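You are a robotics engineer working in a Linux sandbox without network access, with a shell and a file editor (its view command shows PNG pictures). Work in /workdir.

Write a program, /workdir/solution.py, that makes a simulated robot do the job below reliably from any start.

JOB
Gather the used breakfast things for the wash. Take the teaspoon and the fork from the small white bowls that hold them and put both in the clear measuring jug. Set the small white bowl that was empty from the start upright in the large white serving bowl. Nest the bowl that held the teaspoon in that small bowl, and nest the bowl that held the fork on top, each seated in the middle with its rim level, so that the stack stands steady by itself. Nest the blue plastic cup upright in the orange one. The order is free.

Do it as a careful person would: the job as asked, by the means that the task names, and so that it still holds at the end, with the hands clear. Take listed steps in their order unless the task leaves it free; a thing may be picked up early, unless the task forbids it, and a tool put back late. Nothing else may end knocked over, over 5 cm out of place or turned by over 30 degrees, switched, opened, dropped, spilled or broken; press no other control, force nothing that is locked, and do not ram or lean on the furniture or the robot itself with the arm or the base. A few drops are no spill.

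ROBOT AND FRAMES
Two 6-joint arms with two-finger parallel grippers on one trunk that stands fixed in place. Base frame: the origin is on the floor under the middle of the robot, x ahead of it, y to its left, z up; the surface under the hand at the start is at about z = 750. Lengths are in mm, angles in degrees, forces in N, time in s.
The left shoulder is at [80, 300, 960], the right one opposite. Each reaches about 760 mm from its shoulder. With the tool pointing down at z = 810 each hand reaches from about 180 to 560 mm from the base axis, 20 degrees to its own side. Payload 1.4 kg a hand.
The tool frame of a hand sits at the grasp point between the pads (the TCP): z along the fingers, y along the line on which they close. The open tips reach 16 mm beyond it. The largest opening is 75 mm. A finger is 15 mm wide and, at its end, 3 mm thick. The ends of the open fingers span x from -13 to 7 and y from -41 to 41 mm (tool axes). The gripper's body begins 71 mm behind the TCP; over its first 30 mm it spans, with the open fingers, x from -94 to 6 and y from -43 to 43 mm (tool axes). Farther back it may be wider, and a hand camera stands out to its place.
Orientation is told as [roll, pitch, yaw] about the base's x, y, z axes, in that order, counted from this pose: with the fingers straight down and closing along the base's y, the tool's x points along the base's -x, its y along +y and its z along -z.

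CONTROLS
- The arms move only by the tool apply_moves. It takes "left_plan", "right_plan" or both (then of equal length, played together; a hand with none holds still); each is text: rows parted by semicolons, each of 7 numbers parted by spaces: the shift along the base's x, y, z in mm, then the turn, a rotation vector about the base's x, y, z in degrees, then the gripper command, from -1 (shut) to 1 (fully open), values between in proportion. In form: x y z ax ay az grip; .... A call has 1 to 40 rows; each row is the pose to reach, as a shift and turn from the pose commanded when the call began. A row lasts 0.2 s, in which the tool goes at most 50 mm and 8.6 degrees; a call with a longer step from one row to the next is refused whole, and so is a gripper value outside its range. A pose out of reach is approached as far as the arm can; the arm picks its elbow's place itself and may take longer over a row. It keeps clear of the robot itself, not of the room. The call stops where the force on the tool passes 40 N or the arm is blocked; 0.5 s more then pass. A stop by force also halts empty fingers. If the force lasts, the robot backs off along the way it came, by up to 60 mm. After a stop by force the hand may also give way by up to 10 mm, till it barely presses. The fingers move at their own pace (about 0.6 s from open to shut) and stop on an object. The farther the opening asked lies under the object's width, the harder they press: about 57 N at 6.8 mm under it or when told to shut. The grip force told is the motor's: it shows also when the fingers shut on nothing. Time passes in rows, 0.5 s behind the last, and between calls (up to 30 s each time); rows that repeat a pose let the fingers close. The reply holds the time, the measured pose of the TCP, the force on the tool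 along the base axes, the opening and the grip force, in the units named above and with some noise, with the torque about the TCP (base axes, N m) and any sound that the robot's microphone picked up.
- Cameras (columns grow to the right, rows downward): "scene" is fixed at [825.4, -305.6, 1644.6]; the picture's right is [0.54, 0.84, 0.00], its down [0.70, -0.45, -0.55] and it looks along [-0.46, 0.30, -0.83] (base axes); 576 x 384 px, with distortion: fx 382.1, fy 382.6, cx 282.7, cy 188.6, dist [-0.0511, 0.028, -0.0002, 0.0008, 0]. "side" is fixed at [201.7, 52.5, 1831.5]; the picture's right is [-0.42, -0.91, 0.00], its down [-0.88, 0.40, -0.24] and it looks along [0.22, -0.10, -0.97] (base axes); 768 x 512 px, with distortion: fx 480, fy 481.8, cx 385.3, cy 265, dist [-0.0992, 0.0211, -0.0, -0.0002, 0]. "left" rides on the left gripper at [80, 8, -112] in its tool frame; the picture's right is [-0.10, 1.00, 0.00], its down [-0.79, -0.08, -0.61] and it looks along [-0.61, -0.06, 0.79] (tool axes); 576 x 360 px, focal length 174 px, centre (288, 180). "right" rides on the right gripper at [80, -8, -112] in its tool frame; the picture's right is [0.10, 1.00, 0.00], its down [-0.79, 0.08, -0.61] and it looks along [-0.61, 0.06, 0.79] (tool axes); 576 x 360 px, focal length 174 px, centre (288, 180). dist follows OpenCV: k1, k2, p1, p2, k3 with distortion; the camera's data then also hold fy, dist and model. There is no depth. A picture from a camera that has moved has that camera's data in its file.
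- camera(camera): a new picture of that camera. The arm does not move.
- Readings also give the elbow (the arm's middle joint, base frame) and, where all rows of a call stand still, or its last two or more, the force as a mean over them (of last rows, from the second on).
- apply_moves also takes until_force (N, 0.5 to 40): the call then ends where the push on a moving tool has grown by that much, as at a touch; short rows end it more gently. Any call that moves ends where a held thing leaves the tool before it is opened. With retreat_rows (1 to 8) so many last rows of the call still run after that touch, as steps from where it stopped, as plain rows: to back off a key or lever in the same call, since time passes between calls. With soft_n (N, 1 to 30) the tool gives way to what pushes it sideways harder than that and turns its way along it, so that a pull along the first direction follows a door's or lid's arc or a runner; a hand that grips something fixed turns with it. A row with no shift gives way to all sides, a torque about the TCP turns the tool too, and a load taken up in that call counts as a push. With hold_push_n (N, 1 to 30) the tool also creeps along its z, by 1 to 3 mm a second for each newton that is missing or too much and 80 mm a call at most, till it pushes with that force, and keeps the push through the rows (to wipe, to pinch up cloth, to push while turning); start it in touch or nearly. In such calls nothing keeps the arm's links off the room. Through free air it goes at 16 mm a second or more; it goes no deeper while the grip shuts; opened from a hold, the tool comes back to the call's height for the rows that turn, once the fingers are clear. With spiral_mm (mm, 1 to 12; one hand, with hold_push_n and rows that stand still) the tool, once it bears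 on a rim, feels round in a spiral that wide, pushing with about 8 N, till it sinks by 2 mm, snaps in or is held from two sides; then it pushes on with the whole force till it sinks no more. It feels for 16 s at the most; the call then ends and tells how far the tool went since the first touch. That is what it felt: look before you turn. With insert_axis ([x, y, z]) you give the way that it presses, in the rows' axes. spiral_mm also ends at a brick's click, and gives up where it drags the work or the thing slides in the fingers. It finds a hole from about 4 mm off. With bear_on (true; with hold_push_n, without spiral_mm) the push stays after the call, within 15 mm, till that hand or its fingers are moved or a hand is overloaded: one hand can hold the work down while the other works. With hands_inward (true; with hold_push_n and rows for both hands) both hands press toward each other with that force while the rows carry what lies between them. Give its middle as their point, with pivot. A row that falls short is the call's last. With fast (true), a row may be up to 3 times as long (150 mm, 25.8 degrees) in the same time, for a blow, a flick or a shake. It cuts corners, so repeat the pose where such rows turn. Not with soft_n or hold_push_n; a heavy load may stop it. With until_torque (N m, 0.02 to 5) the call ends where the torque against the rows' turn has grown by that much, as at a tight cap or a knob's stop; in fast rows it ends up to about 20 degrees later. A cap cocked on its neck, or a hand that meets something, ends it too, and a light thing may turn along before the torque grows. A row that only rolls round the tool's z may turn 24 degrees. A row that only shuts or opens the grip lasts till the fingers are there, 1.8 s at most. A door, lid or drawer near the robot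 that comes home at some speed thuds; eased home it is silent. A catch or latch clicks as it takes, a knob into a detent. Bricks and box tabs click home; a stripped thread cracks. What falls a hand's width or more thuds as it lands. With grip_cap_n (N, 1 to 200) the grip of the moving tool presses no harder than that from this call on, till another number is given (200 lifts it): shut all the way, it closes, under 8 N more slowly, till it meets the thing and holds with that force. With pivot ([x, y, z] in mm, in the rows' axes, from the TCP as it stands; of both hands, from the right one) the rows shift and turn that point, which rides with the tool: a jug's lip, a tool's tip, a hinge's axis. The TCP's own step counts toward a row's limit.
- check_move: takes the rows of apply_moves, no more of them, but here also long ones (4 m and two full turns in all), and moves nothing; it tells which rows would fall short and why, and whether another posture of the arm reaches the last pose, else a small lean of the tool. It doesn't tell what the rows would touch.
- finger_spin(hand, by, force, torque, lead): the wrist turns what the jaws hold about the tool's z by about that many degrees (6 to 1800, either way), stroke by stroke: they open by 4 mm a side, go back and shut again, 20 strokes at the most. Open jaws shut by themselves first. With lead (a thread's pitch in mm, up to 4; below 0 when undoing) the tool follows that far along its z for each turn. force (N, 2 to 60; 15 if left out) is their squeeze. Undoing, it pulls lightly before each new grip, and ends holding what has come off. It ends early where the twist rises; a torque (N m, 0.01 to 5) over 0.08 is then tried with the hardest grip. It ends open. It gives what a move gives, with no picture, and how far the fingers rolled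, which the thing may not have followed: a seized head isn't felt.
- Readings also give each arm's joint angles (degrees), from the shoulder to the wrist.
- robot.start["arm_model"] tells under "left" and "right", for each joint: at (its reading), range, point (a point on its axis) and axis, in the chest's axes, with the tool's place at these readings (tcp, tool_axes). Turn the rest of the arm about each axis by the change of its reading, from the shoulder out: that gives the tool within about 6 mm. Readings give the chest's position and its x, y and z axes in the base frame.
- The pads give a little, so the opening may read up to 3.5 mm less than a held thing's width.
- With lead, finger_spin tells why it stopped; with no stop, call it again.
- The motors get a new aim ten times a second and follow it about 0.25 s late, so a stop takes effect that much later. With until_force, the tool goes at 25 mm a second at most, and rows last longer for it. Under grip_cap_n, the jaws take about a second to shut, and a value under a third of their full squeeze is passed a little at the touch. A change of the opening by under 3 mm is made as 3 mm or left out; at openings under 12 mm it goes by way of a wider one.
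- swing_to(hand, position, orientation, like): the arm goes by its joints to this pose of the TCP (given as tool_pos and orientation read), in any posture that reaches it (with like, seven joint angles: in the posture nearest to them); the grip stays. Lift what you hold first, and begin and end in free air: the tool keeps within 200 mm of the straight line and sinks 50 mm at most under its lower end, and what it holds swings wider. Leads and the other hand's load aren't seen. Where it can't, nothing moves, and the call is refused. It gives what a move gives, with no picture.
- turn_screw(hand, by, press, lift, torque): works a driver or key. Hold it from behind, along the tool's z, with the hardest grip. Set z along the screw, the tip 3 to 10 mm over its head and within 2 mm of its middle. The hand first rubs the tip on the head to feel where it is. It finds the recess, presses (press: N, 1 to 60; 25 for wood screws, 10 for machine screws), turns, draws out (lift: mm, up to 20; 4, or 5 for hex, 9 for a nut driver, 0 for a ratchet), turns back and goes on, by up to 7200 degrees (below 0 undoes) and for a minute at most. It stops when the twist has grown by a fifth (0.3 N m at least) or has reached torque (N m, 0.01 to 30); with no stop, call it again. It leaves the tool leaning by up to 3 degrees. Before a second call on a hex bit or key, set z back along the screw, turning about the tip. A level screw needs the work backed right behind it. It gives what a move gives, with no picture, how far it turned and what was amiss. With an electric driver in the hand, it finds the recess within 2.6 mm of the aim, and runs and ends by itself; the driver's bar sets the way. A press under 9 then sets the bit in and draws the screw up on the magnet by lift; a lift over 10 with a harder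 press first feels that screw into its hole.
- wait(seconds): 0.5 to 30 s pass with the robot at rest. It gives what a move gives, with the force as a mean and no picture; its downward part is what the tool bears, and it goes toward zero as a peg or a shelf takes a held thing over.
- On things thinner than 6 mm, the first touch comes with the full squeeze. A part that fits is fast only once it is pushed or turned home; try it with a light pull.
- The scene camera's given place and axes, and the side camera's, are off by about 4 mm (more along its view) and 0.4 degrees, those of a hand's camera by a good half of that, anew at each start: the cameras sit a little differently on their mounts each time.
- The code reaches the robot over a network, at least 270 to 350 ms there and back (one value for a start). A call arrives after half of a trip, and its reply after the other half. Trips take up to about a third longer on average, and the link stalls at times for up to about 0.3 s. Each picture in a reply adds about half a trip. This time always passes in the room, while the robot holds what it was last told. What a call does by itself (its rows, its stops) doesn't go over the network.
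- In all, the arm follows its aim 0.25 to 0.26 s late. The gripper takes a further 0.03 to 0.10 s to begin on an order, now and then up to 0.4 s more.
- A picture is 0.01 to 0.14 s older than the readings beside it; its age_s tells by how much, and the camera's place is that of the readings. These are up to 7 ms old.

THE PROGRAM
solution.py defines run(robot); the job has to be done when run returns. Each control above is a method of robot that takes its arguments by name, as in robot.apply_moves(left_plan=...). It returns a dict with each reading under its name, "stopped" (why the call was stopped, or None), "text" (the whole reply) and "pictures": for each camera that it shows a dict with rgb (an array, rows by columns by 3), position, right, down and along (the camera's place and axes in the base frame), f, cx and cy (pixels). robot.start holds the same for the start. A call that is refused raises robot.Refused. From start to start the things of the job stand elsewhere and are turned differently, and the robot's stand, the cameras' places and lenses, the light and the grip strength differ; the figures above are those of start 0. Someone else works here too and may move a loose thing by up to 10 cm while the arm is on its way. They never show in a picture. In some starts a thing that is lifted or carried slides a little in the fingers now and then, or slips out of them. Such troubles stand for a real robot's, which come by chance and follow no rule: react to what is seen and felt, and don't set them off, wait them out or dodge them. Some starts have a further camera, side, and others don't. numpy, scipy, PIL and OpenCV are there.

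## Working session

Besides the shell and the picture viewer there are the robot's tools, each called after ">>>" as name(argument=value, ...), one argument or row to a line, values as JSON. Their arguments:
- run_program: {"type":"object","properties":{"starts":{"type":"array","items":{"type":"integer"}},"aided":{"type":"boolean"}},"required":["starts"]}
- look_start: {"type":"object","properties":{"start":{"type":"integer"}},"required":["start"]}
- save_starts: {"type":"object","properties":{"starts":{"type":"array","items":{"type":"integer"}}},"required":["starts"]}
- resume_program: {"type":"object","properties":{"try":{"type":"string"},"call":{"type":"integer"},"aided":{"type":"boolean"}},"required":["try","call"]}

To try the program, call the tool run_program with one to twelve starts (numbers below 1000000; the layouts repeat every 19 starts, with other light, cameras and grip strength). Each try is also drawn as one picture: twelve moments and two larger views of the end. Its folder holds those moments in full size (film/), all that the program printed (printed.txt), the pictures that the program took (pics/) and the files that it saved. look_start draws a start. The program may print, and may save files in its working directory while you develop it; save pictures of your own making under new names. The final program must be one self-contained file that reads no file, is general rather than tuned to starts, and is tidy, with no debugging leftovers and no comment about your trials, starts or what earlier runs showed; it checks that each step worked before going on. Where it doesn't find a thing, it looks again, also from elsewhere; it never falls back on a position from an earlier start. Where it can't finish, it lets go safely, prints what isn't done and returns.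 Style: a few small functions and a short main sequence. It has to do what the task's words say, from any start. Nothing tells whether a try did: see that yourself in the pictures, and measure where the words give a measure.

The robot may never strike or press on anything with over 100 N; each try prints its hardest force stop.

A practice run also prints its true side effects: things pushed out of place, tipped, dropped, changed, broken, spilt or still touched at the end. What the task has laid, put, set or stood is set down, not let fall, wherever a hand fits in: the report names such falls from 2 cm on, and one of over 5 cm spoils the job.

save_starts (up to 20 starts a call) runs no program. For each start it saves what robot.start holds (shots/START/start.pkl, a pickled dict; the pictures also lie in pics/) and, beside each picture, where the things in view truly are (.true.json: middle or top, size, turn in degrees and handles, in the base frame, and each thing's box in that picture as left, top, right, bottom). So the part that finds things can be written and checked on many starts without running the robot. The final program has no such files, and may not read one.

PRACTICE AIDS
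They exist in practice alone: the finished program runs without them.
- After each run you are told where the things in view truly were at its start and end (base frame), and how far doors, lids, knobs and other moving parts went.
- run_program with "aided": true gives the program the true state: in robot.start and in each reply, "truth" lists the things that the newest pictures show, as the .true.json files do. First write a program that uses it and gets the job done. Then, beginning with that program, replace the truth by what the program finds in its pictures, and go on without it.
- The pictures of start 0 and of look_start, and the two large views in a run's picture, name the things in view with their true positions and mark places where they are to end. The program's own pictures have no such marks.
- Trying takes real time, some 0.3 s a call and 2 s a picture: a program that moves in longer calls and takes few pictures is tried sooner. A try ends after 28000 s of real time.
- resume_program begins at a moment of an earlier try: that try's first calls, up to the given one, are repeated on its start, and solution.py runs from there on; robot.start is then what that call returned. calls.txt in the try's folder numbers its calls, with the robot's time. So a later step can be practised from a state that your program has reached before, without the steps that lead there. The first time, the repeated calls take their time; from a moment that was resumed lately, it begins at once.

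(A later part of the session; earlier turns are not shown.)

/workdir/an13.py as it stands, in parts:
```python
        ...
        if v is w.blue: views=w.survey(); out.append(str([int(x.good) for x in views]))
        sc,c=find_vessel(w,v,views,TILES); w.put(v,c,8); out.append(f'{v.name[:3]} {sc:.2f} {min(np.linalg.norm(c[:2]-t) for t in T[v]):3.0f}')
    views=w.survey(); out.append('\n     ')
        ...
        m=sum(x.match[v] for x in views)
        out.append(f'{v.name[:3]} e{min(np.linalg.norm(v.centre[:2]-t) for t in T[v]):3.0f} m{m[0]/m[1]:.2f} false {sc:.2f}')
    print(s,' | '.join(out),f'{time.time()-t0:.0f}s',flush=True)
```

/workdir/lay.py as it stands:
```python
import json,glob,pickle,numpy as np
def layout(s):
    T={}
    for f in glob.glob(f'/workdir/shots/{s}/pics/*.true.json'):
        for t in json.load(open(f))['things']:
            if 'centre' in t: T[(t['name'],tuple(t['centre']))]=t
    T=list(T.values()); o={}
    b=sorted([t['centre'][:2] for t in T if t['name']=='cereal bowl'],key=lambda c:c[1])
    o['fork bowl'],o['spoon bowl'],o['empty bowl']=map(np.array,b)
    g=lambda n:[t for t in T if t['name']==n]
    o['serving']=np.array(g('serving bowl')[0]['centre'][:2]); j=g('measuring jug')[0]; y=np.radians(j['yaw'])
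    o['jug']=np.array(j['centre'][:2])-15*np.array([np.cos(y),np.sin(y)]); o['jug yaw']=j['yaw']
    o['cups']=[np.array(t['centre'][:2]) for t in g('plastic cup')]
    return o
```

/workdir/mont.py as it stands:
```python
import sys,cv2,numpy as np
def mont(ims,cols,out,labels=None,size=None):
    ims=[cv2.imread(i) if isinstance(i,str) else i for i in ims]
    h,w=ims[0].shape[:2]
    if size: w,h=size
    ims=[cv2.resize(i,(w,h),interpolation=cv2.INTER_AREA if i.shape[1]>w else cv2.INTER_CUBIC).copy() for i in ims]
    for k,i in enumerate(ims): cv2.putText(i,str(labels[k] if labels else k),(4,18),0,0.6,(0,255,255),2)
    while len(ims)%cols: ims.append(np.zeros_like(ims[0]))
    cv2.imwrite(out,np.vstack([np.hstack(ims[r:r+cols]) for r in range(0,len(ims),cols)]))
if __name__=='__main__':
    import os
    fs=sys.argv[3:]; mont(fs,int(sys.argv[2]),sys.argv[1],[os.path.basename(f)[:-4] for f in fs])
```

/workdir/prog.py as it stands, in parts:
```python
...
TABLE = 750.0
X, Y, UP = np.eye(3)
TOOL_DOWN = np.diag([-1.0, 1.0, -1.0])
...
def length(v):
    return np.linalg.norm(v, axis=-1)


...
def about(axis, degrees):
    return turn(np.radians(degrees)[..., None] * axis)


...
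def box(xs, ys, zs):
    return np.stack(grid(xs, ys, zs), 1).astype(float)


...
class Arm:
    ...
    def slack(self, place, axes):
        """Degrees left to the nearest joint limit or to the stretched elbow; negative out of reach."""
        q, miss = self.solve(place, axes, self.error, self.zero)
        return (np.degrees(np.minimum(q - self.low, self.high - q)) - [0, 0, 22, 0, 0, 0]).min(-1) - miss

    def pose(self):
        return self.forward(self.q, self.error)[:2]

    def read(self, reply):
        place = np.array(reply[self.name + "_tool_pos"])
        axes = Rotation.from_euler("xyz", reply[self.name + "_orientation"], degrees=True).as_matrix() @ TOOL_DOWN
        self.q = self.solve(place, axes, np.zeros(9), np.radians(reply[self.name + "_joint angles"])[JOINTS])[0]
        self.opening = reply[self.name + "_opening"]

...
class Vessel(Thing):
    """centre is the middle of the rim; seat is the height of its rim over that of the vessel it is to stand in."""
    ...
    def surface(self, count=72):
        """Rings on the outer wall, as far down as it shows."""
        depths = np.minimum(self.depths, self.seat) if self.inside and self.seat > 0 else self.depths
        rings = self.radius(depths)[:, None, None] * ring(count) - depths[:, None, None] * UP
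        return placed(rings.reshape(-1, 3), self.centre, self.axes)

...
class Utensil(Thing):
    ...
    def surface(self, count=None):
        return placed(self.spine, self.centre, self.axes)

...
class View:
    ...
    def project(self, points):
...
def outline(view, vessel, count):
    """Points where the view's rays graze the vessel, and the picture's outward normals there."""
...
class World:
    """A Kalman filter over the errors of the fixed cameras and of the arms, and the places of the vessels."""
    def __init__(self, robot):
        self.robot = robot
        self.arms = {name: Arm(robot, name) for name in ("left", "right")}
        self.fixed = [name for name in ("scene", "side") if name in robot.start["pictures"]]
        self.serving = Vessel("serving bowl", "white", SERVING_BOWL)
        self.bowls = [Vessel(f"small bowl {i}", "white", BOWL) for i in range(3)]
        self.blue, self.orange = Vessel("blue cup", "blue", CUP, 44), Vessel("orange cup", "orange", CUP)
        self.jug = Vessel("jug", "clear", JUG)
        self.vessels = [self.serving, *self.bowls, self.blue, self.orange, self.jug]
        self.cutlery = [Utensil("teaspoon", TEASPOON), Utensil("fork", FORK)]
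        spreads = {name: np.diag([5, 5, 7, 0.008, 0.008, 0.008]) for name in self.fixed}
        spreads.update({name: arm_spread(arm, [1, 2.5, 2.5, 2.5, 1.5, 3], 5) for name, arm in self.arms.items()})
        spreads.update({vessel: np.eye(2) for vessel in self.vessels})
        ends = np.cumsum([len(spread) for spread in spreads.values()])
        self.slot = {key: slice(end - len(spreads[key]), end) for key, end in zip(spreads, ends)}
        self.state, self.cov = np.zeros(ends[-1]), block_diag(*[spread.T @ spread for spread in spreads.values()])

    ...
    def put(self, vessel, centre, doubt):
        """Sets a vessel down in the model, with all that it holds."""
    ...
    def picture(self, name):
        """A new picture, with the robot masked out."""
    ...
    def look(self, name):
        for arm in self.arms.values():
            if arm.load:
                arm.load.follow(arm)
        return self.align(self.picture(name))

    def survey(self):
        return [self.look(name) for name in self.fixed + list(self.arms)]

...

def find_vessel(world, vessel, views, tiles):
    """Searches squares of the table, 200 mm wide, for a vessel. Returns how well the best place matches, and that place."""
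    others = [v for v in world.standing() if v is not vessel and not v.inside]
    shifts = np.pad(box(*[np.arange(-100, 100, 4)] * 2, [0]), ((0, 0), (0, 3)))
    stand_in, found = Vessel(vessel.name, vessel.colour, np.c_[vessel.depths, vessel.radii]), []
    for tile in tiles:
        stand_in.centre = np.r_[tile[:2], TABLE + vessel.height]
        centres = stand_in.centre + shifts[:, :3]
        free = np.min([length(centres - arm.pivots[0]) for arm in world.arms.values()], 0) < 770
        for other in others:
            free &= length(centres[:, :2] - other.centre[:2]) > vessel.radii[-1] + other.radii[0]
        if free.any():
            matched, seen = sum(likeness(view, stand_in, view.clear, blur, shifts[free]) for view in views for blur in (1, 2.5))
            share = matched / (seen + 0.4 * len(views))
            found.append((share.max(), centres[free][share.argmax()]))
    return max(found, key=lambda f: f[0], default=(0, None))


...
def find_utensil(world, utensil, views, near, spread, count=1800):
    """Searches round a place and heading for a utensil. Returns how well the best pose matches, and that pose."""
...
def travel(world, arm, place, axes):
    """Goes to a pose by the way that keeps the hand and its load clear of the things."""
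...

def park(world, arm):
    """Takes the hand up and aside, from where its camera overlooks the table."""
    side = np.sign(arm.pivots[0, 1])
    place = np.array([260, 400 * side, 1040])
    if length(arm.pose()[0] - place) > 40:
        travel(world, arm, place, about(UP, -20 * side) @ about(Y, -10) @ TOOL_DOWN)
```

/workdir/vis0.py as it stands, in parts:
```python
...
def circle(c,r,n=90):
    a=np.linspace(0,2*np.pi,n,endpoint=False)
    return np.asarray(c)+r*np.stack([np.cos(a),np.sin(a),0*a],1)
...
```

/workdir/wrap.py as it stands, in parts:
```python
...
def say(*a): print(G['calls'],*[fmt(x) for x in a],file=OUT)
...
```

```bash
cd /workdir
cat > replay.py <<'EOF'
# offline helpers on logged runs
import pickle,cv2,numpy as np,prog as P
from mont import mont
def load(run): return pickle.load(open(f'/workdir/runs/{run}/log.pkl','rb'))
class Fake:
    def __init__(s,L,side=False):
        s.start=dict(L['start']); s.start['pictures']={k:v for k,v in s.start['pictures'].items() if side or k!='side'}; s.pics={}
    def camera(s,camera): return {'pictures':s.pics}
def parked(run,side=False):
    L=load(run); r=Fake(L,side); w=P.World(r)
    for it in L['items'][:4]:
        r.pics.setdefault(it['cam'],it['pic'])
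    for n,a in w.arms.items(): a.q=L['items'][0]['before']['arms'][n][0]
    return w,L
def restore(w,S):
    w.state,w.cov=S['state'].copy(),S['cov'].astype(float)
    T={t.name:t for t in w.vessels+w.cutlery}
    for n,(c,ax,hold,inside,seat) in S['things'].items():
        t=T[n]; t.centre,t.axes,t.hold,t.inside=c.copy(),ax.copy(),hold,T.get(inside)
        if seat is not None: t.seat=seat
    for n,(q,e,o,l) in S['arms'].items():
        a=w.arms[n]; a.q,a.error,a.opening,a.load=q,e,o,T.get(l); a.seen_at=q
def view_of(it):
    v=P.View(it['cam'],it['pic']); v.place,v.axes=it['pose']; v.clear=np.unpackbits(it['clear'])[:v.clear.size].reshape(v.clear.shape).astype(np.float32); return v
def draw(w,v,rgb,k=2,mask=False):
    im=np.ascontiguousarray(rgb[...,::-1]).copy()
    if mask: im[v.clear<.5]//=2
    im=cv2.resize(im,None,fx=k,fy=k,interpolation=cv2.INTER_CUBIC)
    for t in w.vessels+w.cutlery:
        if t.centre is None: continue
        pts=t.surface() if t in w.cutlery else np.vstack([t.surface(24)[:24],P.outline(v,t,24)[0]])
        for p in (v.project(pts)+.5)*k-.5:
            if abs(p).max()<4000: cv2.circle(im,tuple(np.int32(p.round())),1 if t in w.vessels else 2,(255,0,255) if t in w.vessels else (0,0,255) if t.name=='fork' else (0,255,0),-1)
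    return im
if __name__=='__main__':
    # replay.py RUN out cols call call ...
    import sys
    L=load(sys.argv[1]); calls=[int(c) for c in sys.argv[4:]]; ims=[]; lab=[]
    for it in L['items']:
        if it['call'] in calls:
            w=P.World(Fake(L,len(it['after']['state'])>38)); restore(w,it['after']); ims.append(draw(w,view_of(it),it['pic']['rgb'])); lab.append(it['call'])
    cols=int(sys.argv[3]); W=min(1152,1728//cols); mont(ims,cols,sys.argv[2],lab,(W,W*360//576))
EOF
cat > an14.py <<'EOF'
import sys,time,numpy as np
from replay import *
from prog import *
from lay import layout
from itertools import permutations
np.set_printoptions(precision=2,suppress=True,linewidth=200)
TILES=box([330,530,730],np.arange(-500,501,200),[0])
for s in map(int,sys.argv[1:]):
    t0=time.time(); w,Lg=parked(f'015_start{s}'); L=layout(s); out=[]
    T={w.serving:[L['serving']],w.jug:[L['jug']],w.blue:L['cups'],w.orange:L['cups'],**{b:[L[k] for k in('fork bowl','spoon bowl','empty bowl')] for b in w.bowls}}
    views=[w.picture(n) for n in w.fixed]
    for v in w.vessels[:4]:
        sc,c=find_vessel(w,v,views,TILES); w.put(v,c,8); out.append(f'{v.name[:3]} {sc:.2f} {min(np.linalg.norm(c[:2]-t) for t in T[v]):3.0f}')
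    views=w.survey(); out.append(str([int(x.good) for x in views]))
    for v in w.vessels:
        sc,c=find_vessel(w,v,views,TILES); 
        if v.centre is None or length(c-v.centre)>6: w.put(v,c,8)
        out.append(f'{v.name[:3]} {sc:.2f} {min(np.linalg.norm(c[:2]-t) for t in T[v]):3.0f}')
    views=w.survey(); out.append('\n     ')
    for v in w.vessels:
        d=Vessel('x',v.colour,np.c_[v.depths,v.radii]); sc,c=find_vessel(w,d,views,TILES) if v not in w.bowls[1:] else (0,0)
        m=sum(x.match[v] for x in views)
        out.append(f'{v.name[:3]} e{min(np.linalg.norm(v.centre[:2]-t) for t in T[v]):3.0f} m{m[0]/m[1]:.2f} false {sc:.2f}')
    t1=time.time(); out.append('\n     ')
    for u in w.cutlery:
        best=0
        for b in sorted(w.bowls,key=lambda b:-b.centre[1]):
            sc,c,ax=find_utensil(w,u,views,[*b.centre[:2],0],[15,15,180]); out.append(f'{u.name[:2]} {sc:.2f}')
            if abs(b.centre[1]-L['spoon bowl' if u.name=='teaspoon' else 'fork bowl'][1])<50:
                u.centre,u.axes=c,ax; out[-1]+=f' {(c-b.centre).round()} {np.degrees(np.arctan2(ax[1,0],ax[0,0])):.0f} {np.degrees(ax[2,0]):.0f}'
    print(s,' | '.join(out),f'{t1-t0:.0f}s {time.time()-t1:.0f}s',flush=True)
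    mont([draw(w,v,w.robot.pics[v.name]['rgb']) for v in views],2,f'viz/p{s}.png',size=(864,540))
EOF
(OMP_NUM_THREADS=1 python3 an14.py 9 10 11 12 13 14 > a.txt 2>&1 &  OMP_NUM_THREADS=1 python3 an14.py 15 16 17 18 19 21 > b.txt 2>&1; wait); cat a.txt b.txt
```

```text
9 ser 0.66  12 | sma 0.62  16 | sma 0.60  16 | sma 0.52  30 | [1, 1, 1] | ser 0.52  12 | sma 0.63  16 | sma 0.61  12 | sma 0.66  16 | blu 0.50  11 | ora 0.38  15 | jug 0.30  26 | 
      | ser e 12 m0.82 false 0.18 | sma e 12 m0.85 false 0.24 | sma e 12 m0.79 false 0.00 | sma e 12 m0.85 false 0.00 | blu e 13 m0.82 false 0.16 | ora e 14 m0.73 false 0.20 | jug e 17 m0.48 false 0.28 | 
      | te 0.12 | te 0.39 [ -1. -62.  -3.] 65 -29 | te 0.34 | fo 0.14 | fo 0.31 | fo 0.38 [-1. 31.  5.] -92 1 10s 10s
10 ser 0.71   8 | sma 0.66  16 | sma 0.62  10 | sma 0.50   6 | [1, 1, 1] | ser 0.52   6 | sma 0.62   6 | sma 0.65   6 | sma 0.59   2 | blu 0.51   4 | ora 0.40   6 | jug 0.50  11 | 
      | ser e  7 m0.69 false 0.19 | sma e  5 m0.80 false 0.20 | sma e  5 m0.84 false 0.00 | sma e  4 m0.81 false 0.00 | blu e  3 m0.80 false 0.11 | ora e  4 m0.82 false 0.22 | jug e  8 m0.77 false 0.23 | 
      | te 0.12 | te 0.37 [-27.  27. -29.] -69 14 | te 0.39 | fo 0.15 | fo 0.39 | fo 0.47 [-2. 43.  7.] -89 -0 9s 10s
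11 ser 0.80   8 | sma 0.74  12 | sma 0.72  10 | sma 0.65  10 | [1, 1, 1] | ser 0.61   8 | sma 0.62  12 | sma 0.66  10 | sma 0.66  10 | blu 0.52   7 | ora 0.54   8 | jug 0.41   0 | 
      | ser e  7 m0.82 false 0.20 | sma e  7 m0.85 false 0.19 | sma e  7 m0.87 false 0.00 | sma e  7 m0.85 false 0.00 | blu e  5 m0.79 false 0.13 | ora e  5 m0.80 false 0.20 | jug e  1 m0.61 false 0.25 | 
      | te 0.10 | te 0.35 [ -2.  46. -14.] -94 -8 | te 0.48 | fo 0.14 | fo 0.40 | fo 0.45 [-1. 38.  5.] -92 -1 10s 10s
12 ser 0.83   0 | sma 0.82   2 | sma 0.81   4 | sma 0.78   4 | [1, 1, 1] | ser 0.59   4 | sma 0.69   6 | sma 0.64   4 | sma 0.71   2 | blu 0.51   1 | ora 0.42   4 | jug 0.48   6 | 
      | ser e  3 m0.80 false 0.22 | sma e  4 m0.88 false 0.22 | sma e  3 m0.85 false 0.00 | sma e  3 m0.90 false 0.00 | blu e  3 m0.81 false 0.12 | ora e  2 m0.77 false 0.16 | jug e  3 m0.78 false 0.28 | 
      | te 0.10 | te 0.36 [ -3.  45. -15.] -95 -7 | te 0.40 | fo 0.11 | fo 0.45 | fo 0.50 [-0. 22.  5.] -91 1 10s 10s
13 ser 0.70   7 | sma 0.82  11 | sma 0.70  13 | sma 0.50  18 | [1, 1, 1] | ser 0.55   7 | sma 0.72   9 | sma 0.72   7 | sma 0.46   6 | blu 0.43   7 | ora 0.36   4 | jug 0.47  12 | 
      | ser e  7 m0.76 false 0.33 | sma e  6 m0.92 false 0.34 | sma e  5 m0.89 false 0.00 | sma e  5 m0.68 false 0.00 | blu e  4 m0.70 false 0.15 | ora e  3 m0.51 false 0.14 | jug e  7 m0.69 false 0.27 | 
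      | te 0.10 | te 0.26 [  4.  28. -40.] -93 21 | te 0.44 | fo 0.15 | fo 0.33 | fo 0.34 [  1. -36.   7.] 89 -1 10s 10s
14 ser 0.81   4 | sma 0.81   8 | sma 0.77   4 | sma 0.75   6 | [1, 1, 1] | ser 0.57   4 | sma 0.73   4 | sma 0.70   4 | sma 0.69   4 | blu 0.57   4 | ora 0.36   5 | jug 0.43   5 | 
      | ser e  5 m0.76 false 0.26 | sma e  4 m0.92 false 0.23 | sma e  4 m0.90 false 0.00 | sma e  5 m0.90 false 0.00 | blu e  3 m0.89 false 0.13 | ora e  4 m0.73 false 0.14 | jug e  7 m0.73 false 0.24 | 
      | te 0.12 | te 0.36 [-21.  30. -32.] -74 14 | te 0.36 | fo 0.14 | fo 0.37 | fo 0.41 [-1. 24.  6.] -88 1 10s 10s
15 ser 0.83  14 | sma 0.83  13 | sma 0.83  11 | sma 0.83  11 | [1, 1, 1] | ser 0.63  11 | sma 0.71  11 | sma 0.59   7 | sma 0.66   9 | blu 0.58   8 | ora 0.46   5 | jug 0.39  10 | 
      | ser e 11 m0.83 false 0.19 | sma e 11 m0.90 false 0.22 | sma e  9 m0.80 false 0.00 | sma e  9 m0.84 false 0.00 | blu e  7 m0.90 false 0.16 | ora e  6 m0.69 false 0.23 | jug e  9 m0.67 false 0.27 | 
      | te 0.12 | te 0.46 [ 37.  13. -40.] -120 20 | te 0.44 | fo 0.10 | fo 0.38 | fo 0.43 [-0. 44.  2.] -90 -0 11s 10s
16 ser 0.77   8 | sma 0.77  15 | sma 0.73   9 | sma 0.68  13 | [1, 1, 1] | ser 0.62   8 | sma 0.72   6 | sma 0.64   9 | sma 0.53  11 | blu 0.56   9 | ora 0.47   9 | jug 0.48   6 | 
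      | ser e  5 m0.82 false 0.19 | sma e  4 m0.92 false 0.26 | sma e  6 m0.84 false 0.00 | sma e  7 m0.73 false 0.00 | blu e  5 m0.88 false 0.16 | ora e  6 m0.75 false 0.18 | jug e  4 m0.82 false 0.32 | 
      | te 0.10 | te 0.42 [ -2. -58.  -4.] 71 -27 | te 0.37 | fo 0.12 | fo 0.42 | fo 0.44 [-0. 32.  4.] -91 1 9s 10s
17 ser 0.72   4 | sma 0.77   9 | sma 0.75  10 | sma 0.72   8 | [1, 1, 1] | ser 0.62   6 | sma 0.68   6 | sma 0.72   4 | sma 0.68   4 | blu 0.38   8 | ora 0.44   8 | jug 0.37   9 | 
      | ser e  4 m0.81 false 0.19 | sma e  4 m0.90 false 0.18 | sma e  4 m0.89 false 0.00 | sma e  4 m0.87 false 0.00 | blu e  5 m0.67 false 0.17 | ora e  6 m0.82 false 0.17 | jug e  9 m0.53 false 0.27 | 
      | te 0.12 | te 0.33 [ -9.  39. -27.] -86 7 | te 0.51 | fo 0.17 | fo 0.39 | fo 0.46 [ 1. 47.  4.] -89 0 9s 9s
18 ser 0.78   9 | sma 0.78   9 | sma 0.75   7 | sma 0.68  13 | [1, 1, 1] | ser 0.65   9 | sma 0.72   9 | sma 0.60  10 | sma 0.74   7 | blu 0.57   8 | ora 0.47  12 | jug 0.38   6 | 
      | ser e  6 m0.86 false 0.17 | sma e  5 m0.94 false 0.22 | sma e  6 m0.83 false 0.00 | sma e  5 m0.92 false 0.00 | blu e  8 m0.90 false 0.21 | ora e  9 m0.74 false 0.17 | jug e  6 m0.46 false 0.25 | 
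      | te 0.10 | te 0.34 [  2. -54.  -4.] 103 -24 | te 0.27 | fo 0.12 | fo 0.39 | fo 0.30 [ -0. -24.   7.] 91 0 9s 10s
19 ser 0.69  10 | sma 0.56  13 | sma 0.53  13 | sma 0.51  13 | [1, 1, 1] | ser 0.54   8 | sma 0.62  10 | sma 0.58  11 | sma 0.63   9 | blu 0.47  17 | ora 0.45  11 | jug 0.34  12 | 
      | ser e  8 m0.71 false 0.28 | sma e  9 m0.79 false 0.38 | sma e 11 m0.76 false 0.00 | sma e  7 m0.88 false 0.00 | blu e 12 m0.74 false 0.15 | ora e 12 m0.72 false 0.16 | jug e  9 m0.56 false 0.26 | 
      | te 0.11 | te 0.32 [ 16.  14. -51.] -100 27 | te 0.50 | fo 0.13 | fo 0.35 | fo 0.52 [-0. 38.  6.] -91 1 10s 10s
21 ser 0.76  14 | sma 0.70  12 | sma 0.65  14 | sma 0.63  12 | [1, 1, 1] | ser 0.62  14 | sma 0.63   8 | sma 0.63  10 | sma 0.70  12 | blu 0.50   4 | ora 0.43   8 | jug 0.42  17 | 
      | ser e 10 m0.84 false 0.23 | sma e  6 m0.84 false 0.22 | sma e  8 m0.83 false 0.00 | sma e  9 m0.90 false 0.00 | blu e  4 m0.85 false 0.17 | ora e  8 m0.73 false 0.15 | jug e 12 m0.61 false 0.24 | 
      | te 0.11 | te 0.31 [ -5. -69.   3.] 65 -33 | te 0.47 | fo 0.14 | fo 0.30 | fo 0.53 [-2. 23.  8.] -91 -1 10s 10s
```

View /workdir/viz/p9.png

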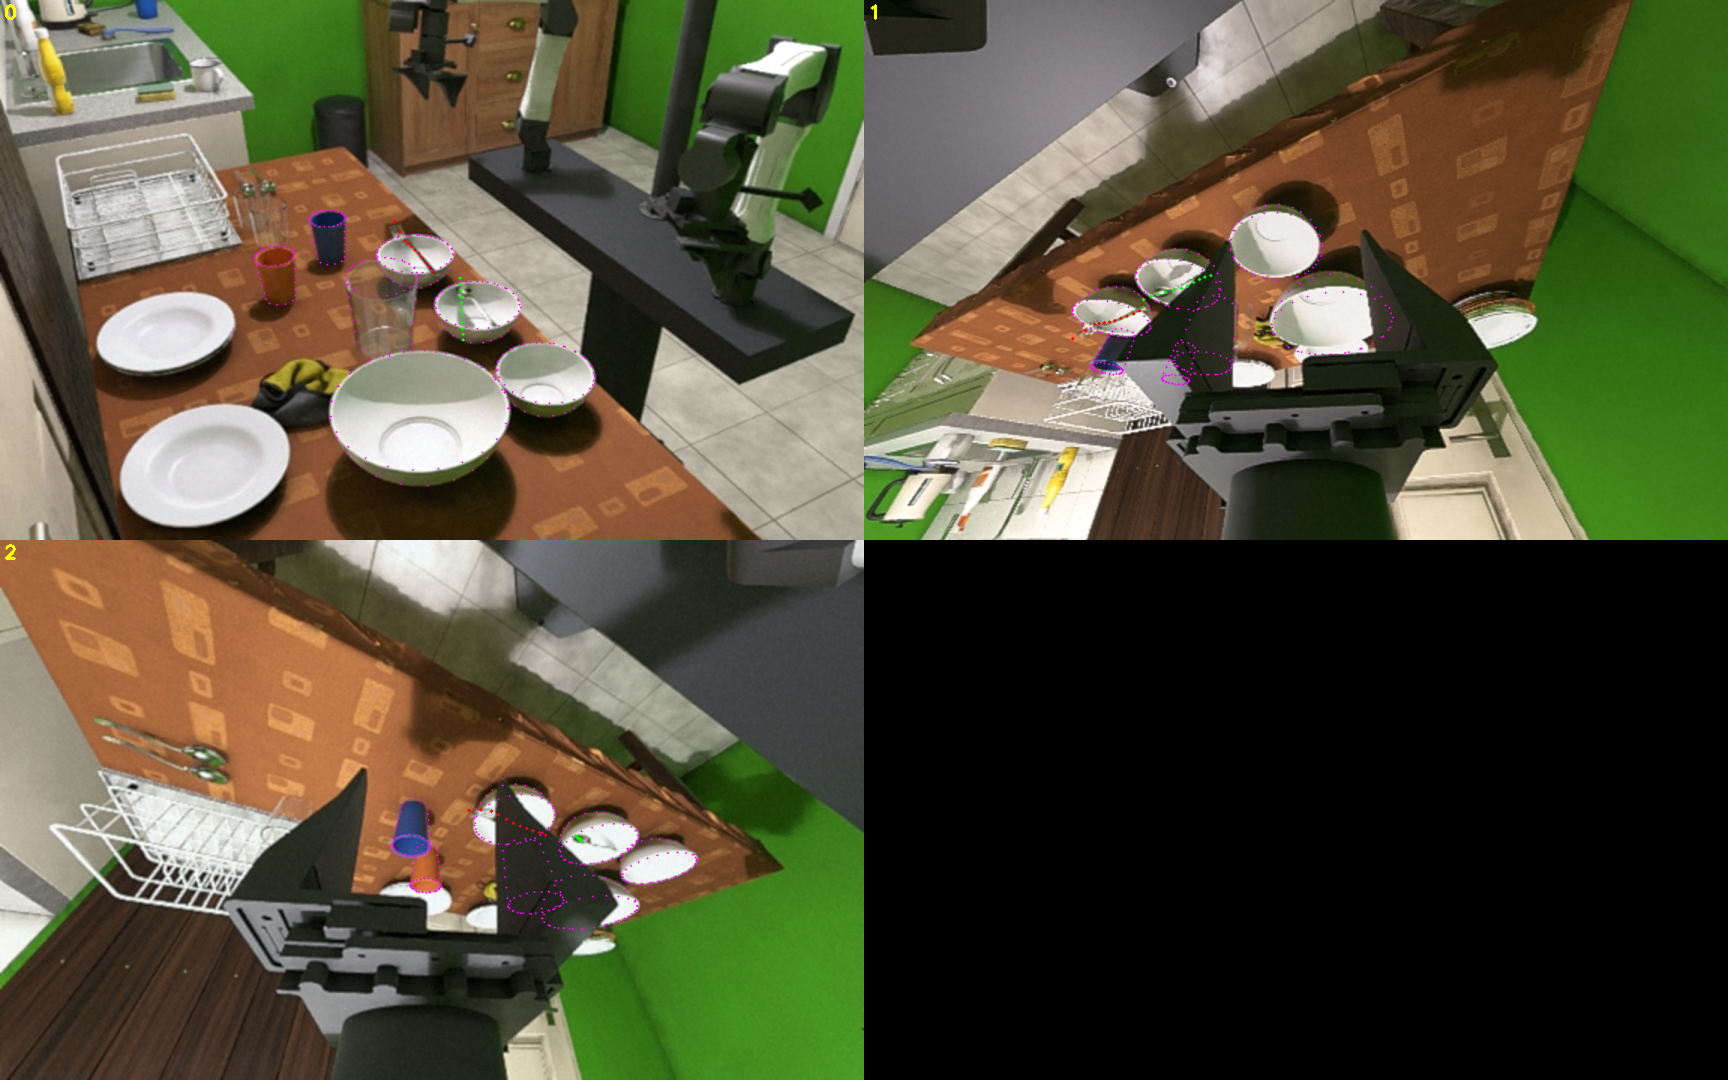

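```bash
cd /workdir && cat > an15.py <<'EOF'
import numpy as np,cv2
from replay import *
from lay import layout
ims=[];lab=[]
for s in (9,10,11,12,13,15,18,21):
    L=load(f'015_start{s}'); T=layout(s)
    for it in L['items'][:3]:
        if it['cam']=='side': continue
        v=view_of(it)
        for b in('spoon bowl','fork bowl'):
            p=v.project(np.r_[T[b],815.]); r=55*v.focal[0]/np.linalg.norm(np.r_[T[b],815.]-v.place)*2.4
            M=np.array([[2*r/216,0,p[0]-r],[0,2*r/216,p[1]-r]])
            ims.append(cv2.warpAffine(np.ascontiguousarray(it['pic']['rgb'][...,::-1]),M,(216,216),flags=cv2.INTER_CUBIC|cv2.WARP_INVERSE_MAP)); lab.append(f'{s}{it["cam"][0]}')
mont(ims,8,'viz/c.png',lab)
EOF
python3 an15.py
```

```text
(no output)
```

View /workdir/viz/c.png

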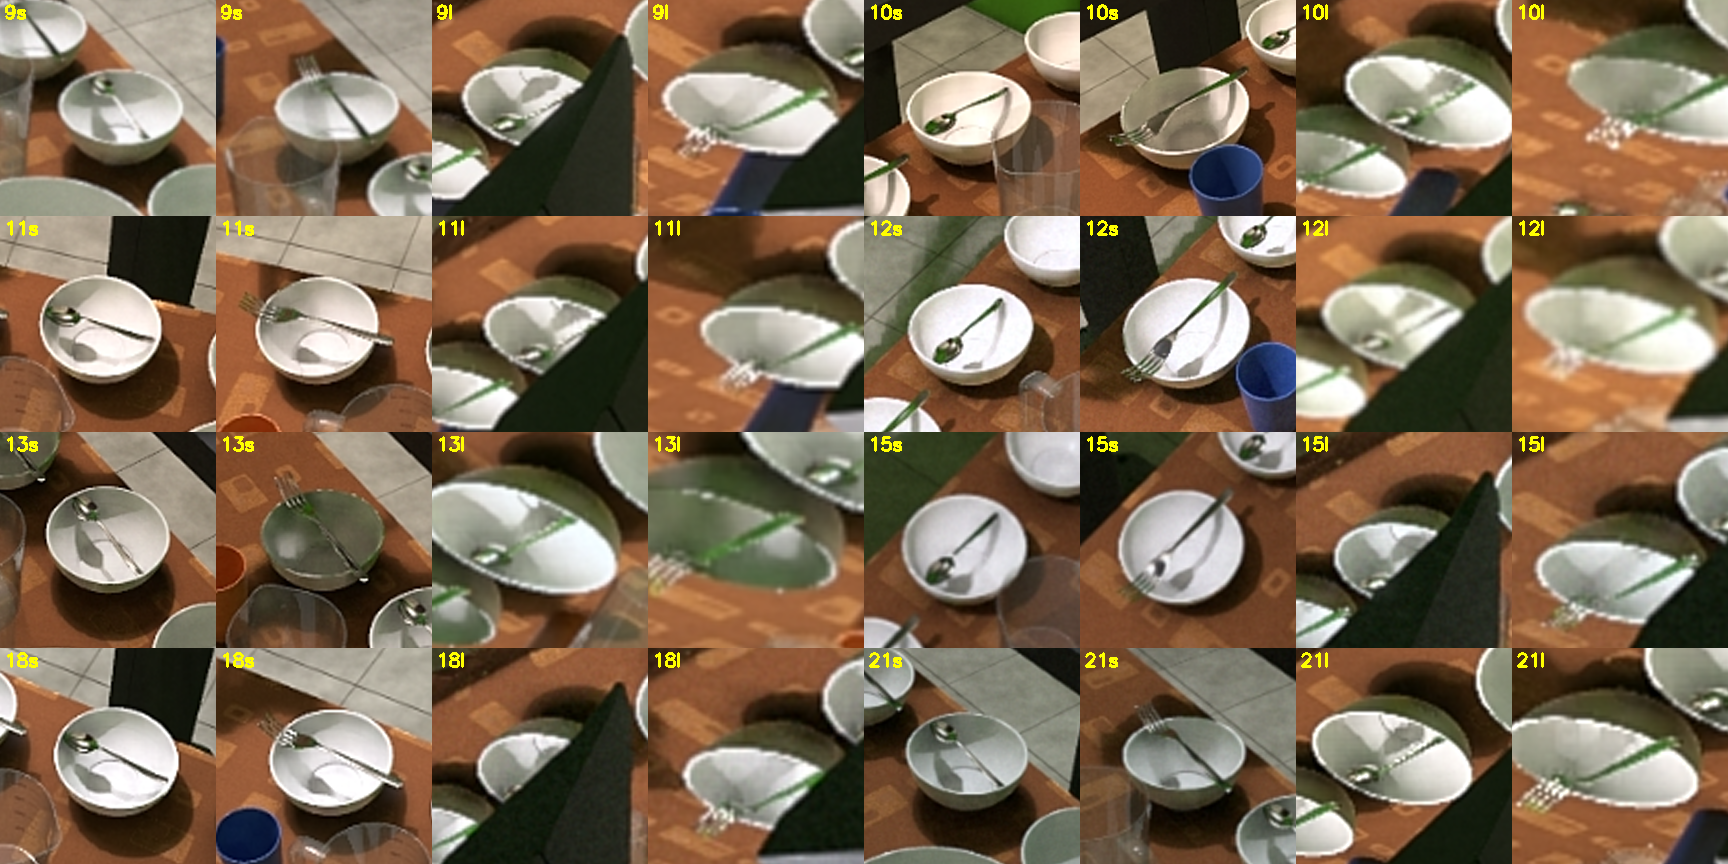

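```bash
cd /workdir && python3 - <<'EOF'
s=open('prog.py').read()
a=s.index('def park(world, arm):')
s=s[:a]+'''def park(world, arm):
    """Takes the hand up and aside, from where its camera overlooks the table."""
    side = np.sign(arm.pivots[0, 1])
    place = np.array([280, 350 * side, 1060])
    if length(arm.pose()[0] - place) > 40:
        travel(world, arm, place, about(UP, -25 * side) @ about(Y, -28) @ TOOL_DOWN)


def employ(world, arm):
    for other in world.arms.values():
        if other is not arm:
            park(world, other)


def look_closely(world, point, swing=0):
    """A picture of that place from the nearer hand."""
    arm = min((arm for arm in world.arms.values() if not arm.load), key=lambda arm: length(point - arm.pivots[0]))
    toward = (point - arm.pivots[0]) * [1, 1, 0]
    axes = about(UP, np.degrees(np.arctan2(toward[1], toward[0])) + swing) @ about(Y, -np.clip(length(toward) / 6 - 60, 10, 50)) @ TOOL_DOWN
    employ(world, arm)
    travel(world, arm, np.r_[point[:2], max(point[2], TABLE + 70)] - axes @ [50, 0, 105], axes)
    return world.look(arm.name)
'''
s=s.replace('''def find_vessel(world, vessel, views, tiles):''','''def find_vessel(world, vessel, views, tiles=TILES):''')
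s=s.replace('''# Arms

''','''TILES = box([330, 530, 730], np.arange(-500, 501, 200), [0])


# Arms

''')
open('prog.py','w').write(s)
EOF
cat > solution.py <<'EOF'
import sys
sys.path.insert(0,'/workdir')
import wrap, prog as P
from prog import *
def main(robot):
    w=P.World(robot)
    for a in w.arms.values(): P.park(w,a)
    views=[w.picture(n) for n in w.fixed]
    for v in w.vessels[:4]: w.put(v,find_vessel(w,v,views)[1],8)
    views=w.survey()
    for v in w.vessels:
        sc,c=find_vessel(w,v,views); wrap.say(v.name,sc,c)
        if v.centre is None or length(c-v.centre)>6: w.put(v,c,8)
    views=w.survey()
    for b in sorted(w.bowls,key=lambda b:-b.centre[1]):
        look_closely(w,b.centre)
        look_closely(w,b.centre,30*np.sign(b.centre[1]))
def run(robot): wrap.run(robot,main,False)
EOF
python3 - <<'EOF'
import sys; sys.path.insert(0,'/workdir')
import pickle,prog as P,numpy as np,time
from prog import *
from an13 import Fake
w=P.World(Fake(pickle.load(open('/workdir/shots/0/start.pkl','rb'))))
def tr(world,arm,place,axes): print(arm.name,place.round(),arm.slack(place,axes).round(1))
P.travel=tr; P.employ=lambda *a:0; w.look=lambda n:0
for a in w.arms.values(): P.park(w,a)
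for p in ([330,-280,817],[330,0,817],[480,0,817],[500,-280,817],[250,0,817],[650,0,750],[750,-100,750]):
    for sw in (0,30,-30): P.look_closely(w,np.array(p,float),sw)
EOF
```

```text
left [ 280.  350. 1060.] 12.2
right [ 280. -350. 1060.] 12.2
right [ 361. -278.  932.] 32.1
right [ 356. -263.  932.] 31.2
right [ 358. -293.  932.] 31.2
right [351.  23. 932.] 19.6
right [336.  30. 932.] 19.3
right [359.  10. 932.] 19.3
right [479.  -1. 936.] 34.0
right [480.  -1. 936.] 28.0
right [479.  -0. 936.] 28.0
right [ 524. -279.  934.] 19.4
right [ 520. -267.  934.] 18.2
right [ 522. -291.  934.] 18.2
right [267.  26. 932.] 26.5
right [251.  31. 932.] 25.8
right [277.  14. 932.] 25.8
right [607. -22. 926.] 41.8
right [624. -40. 926.] 22.6
right [602.   3. 926.] 22.7
right [ 704. -113.  926.] -11.2
right [ 717. -135.  926.] -49.9
right [703. -88. 926.] -48.9
```

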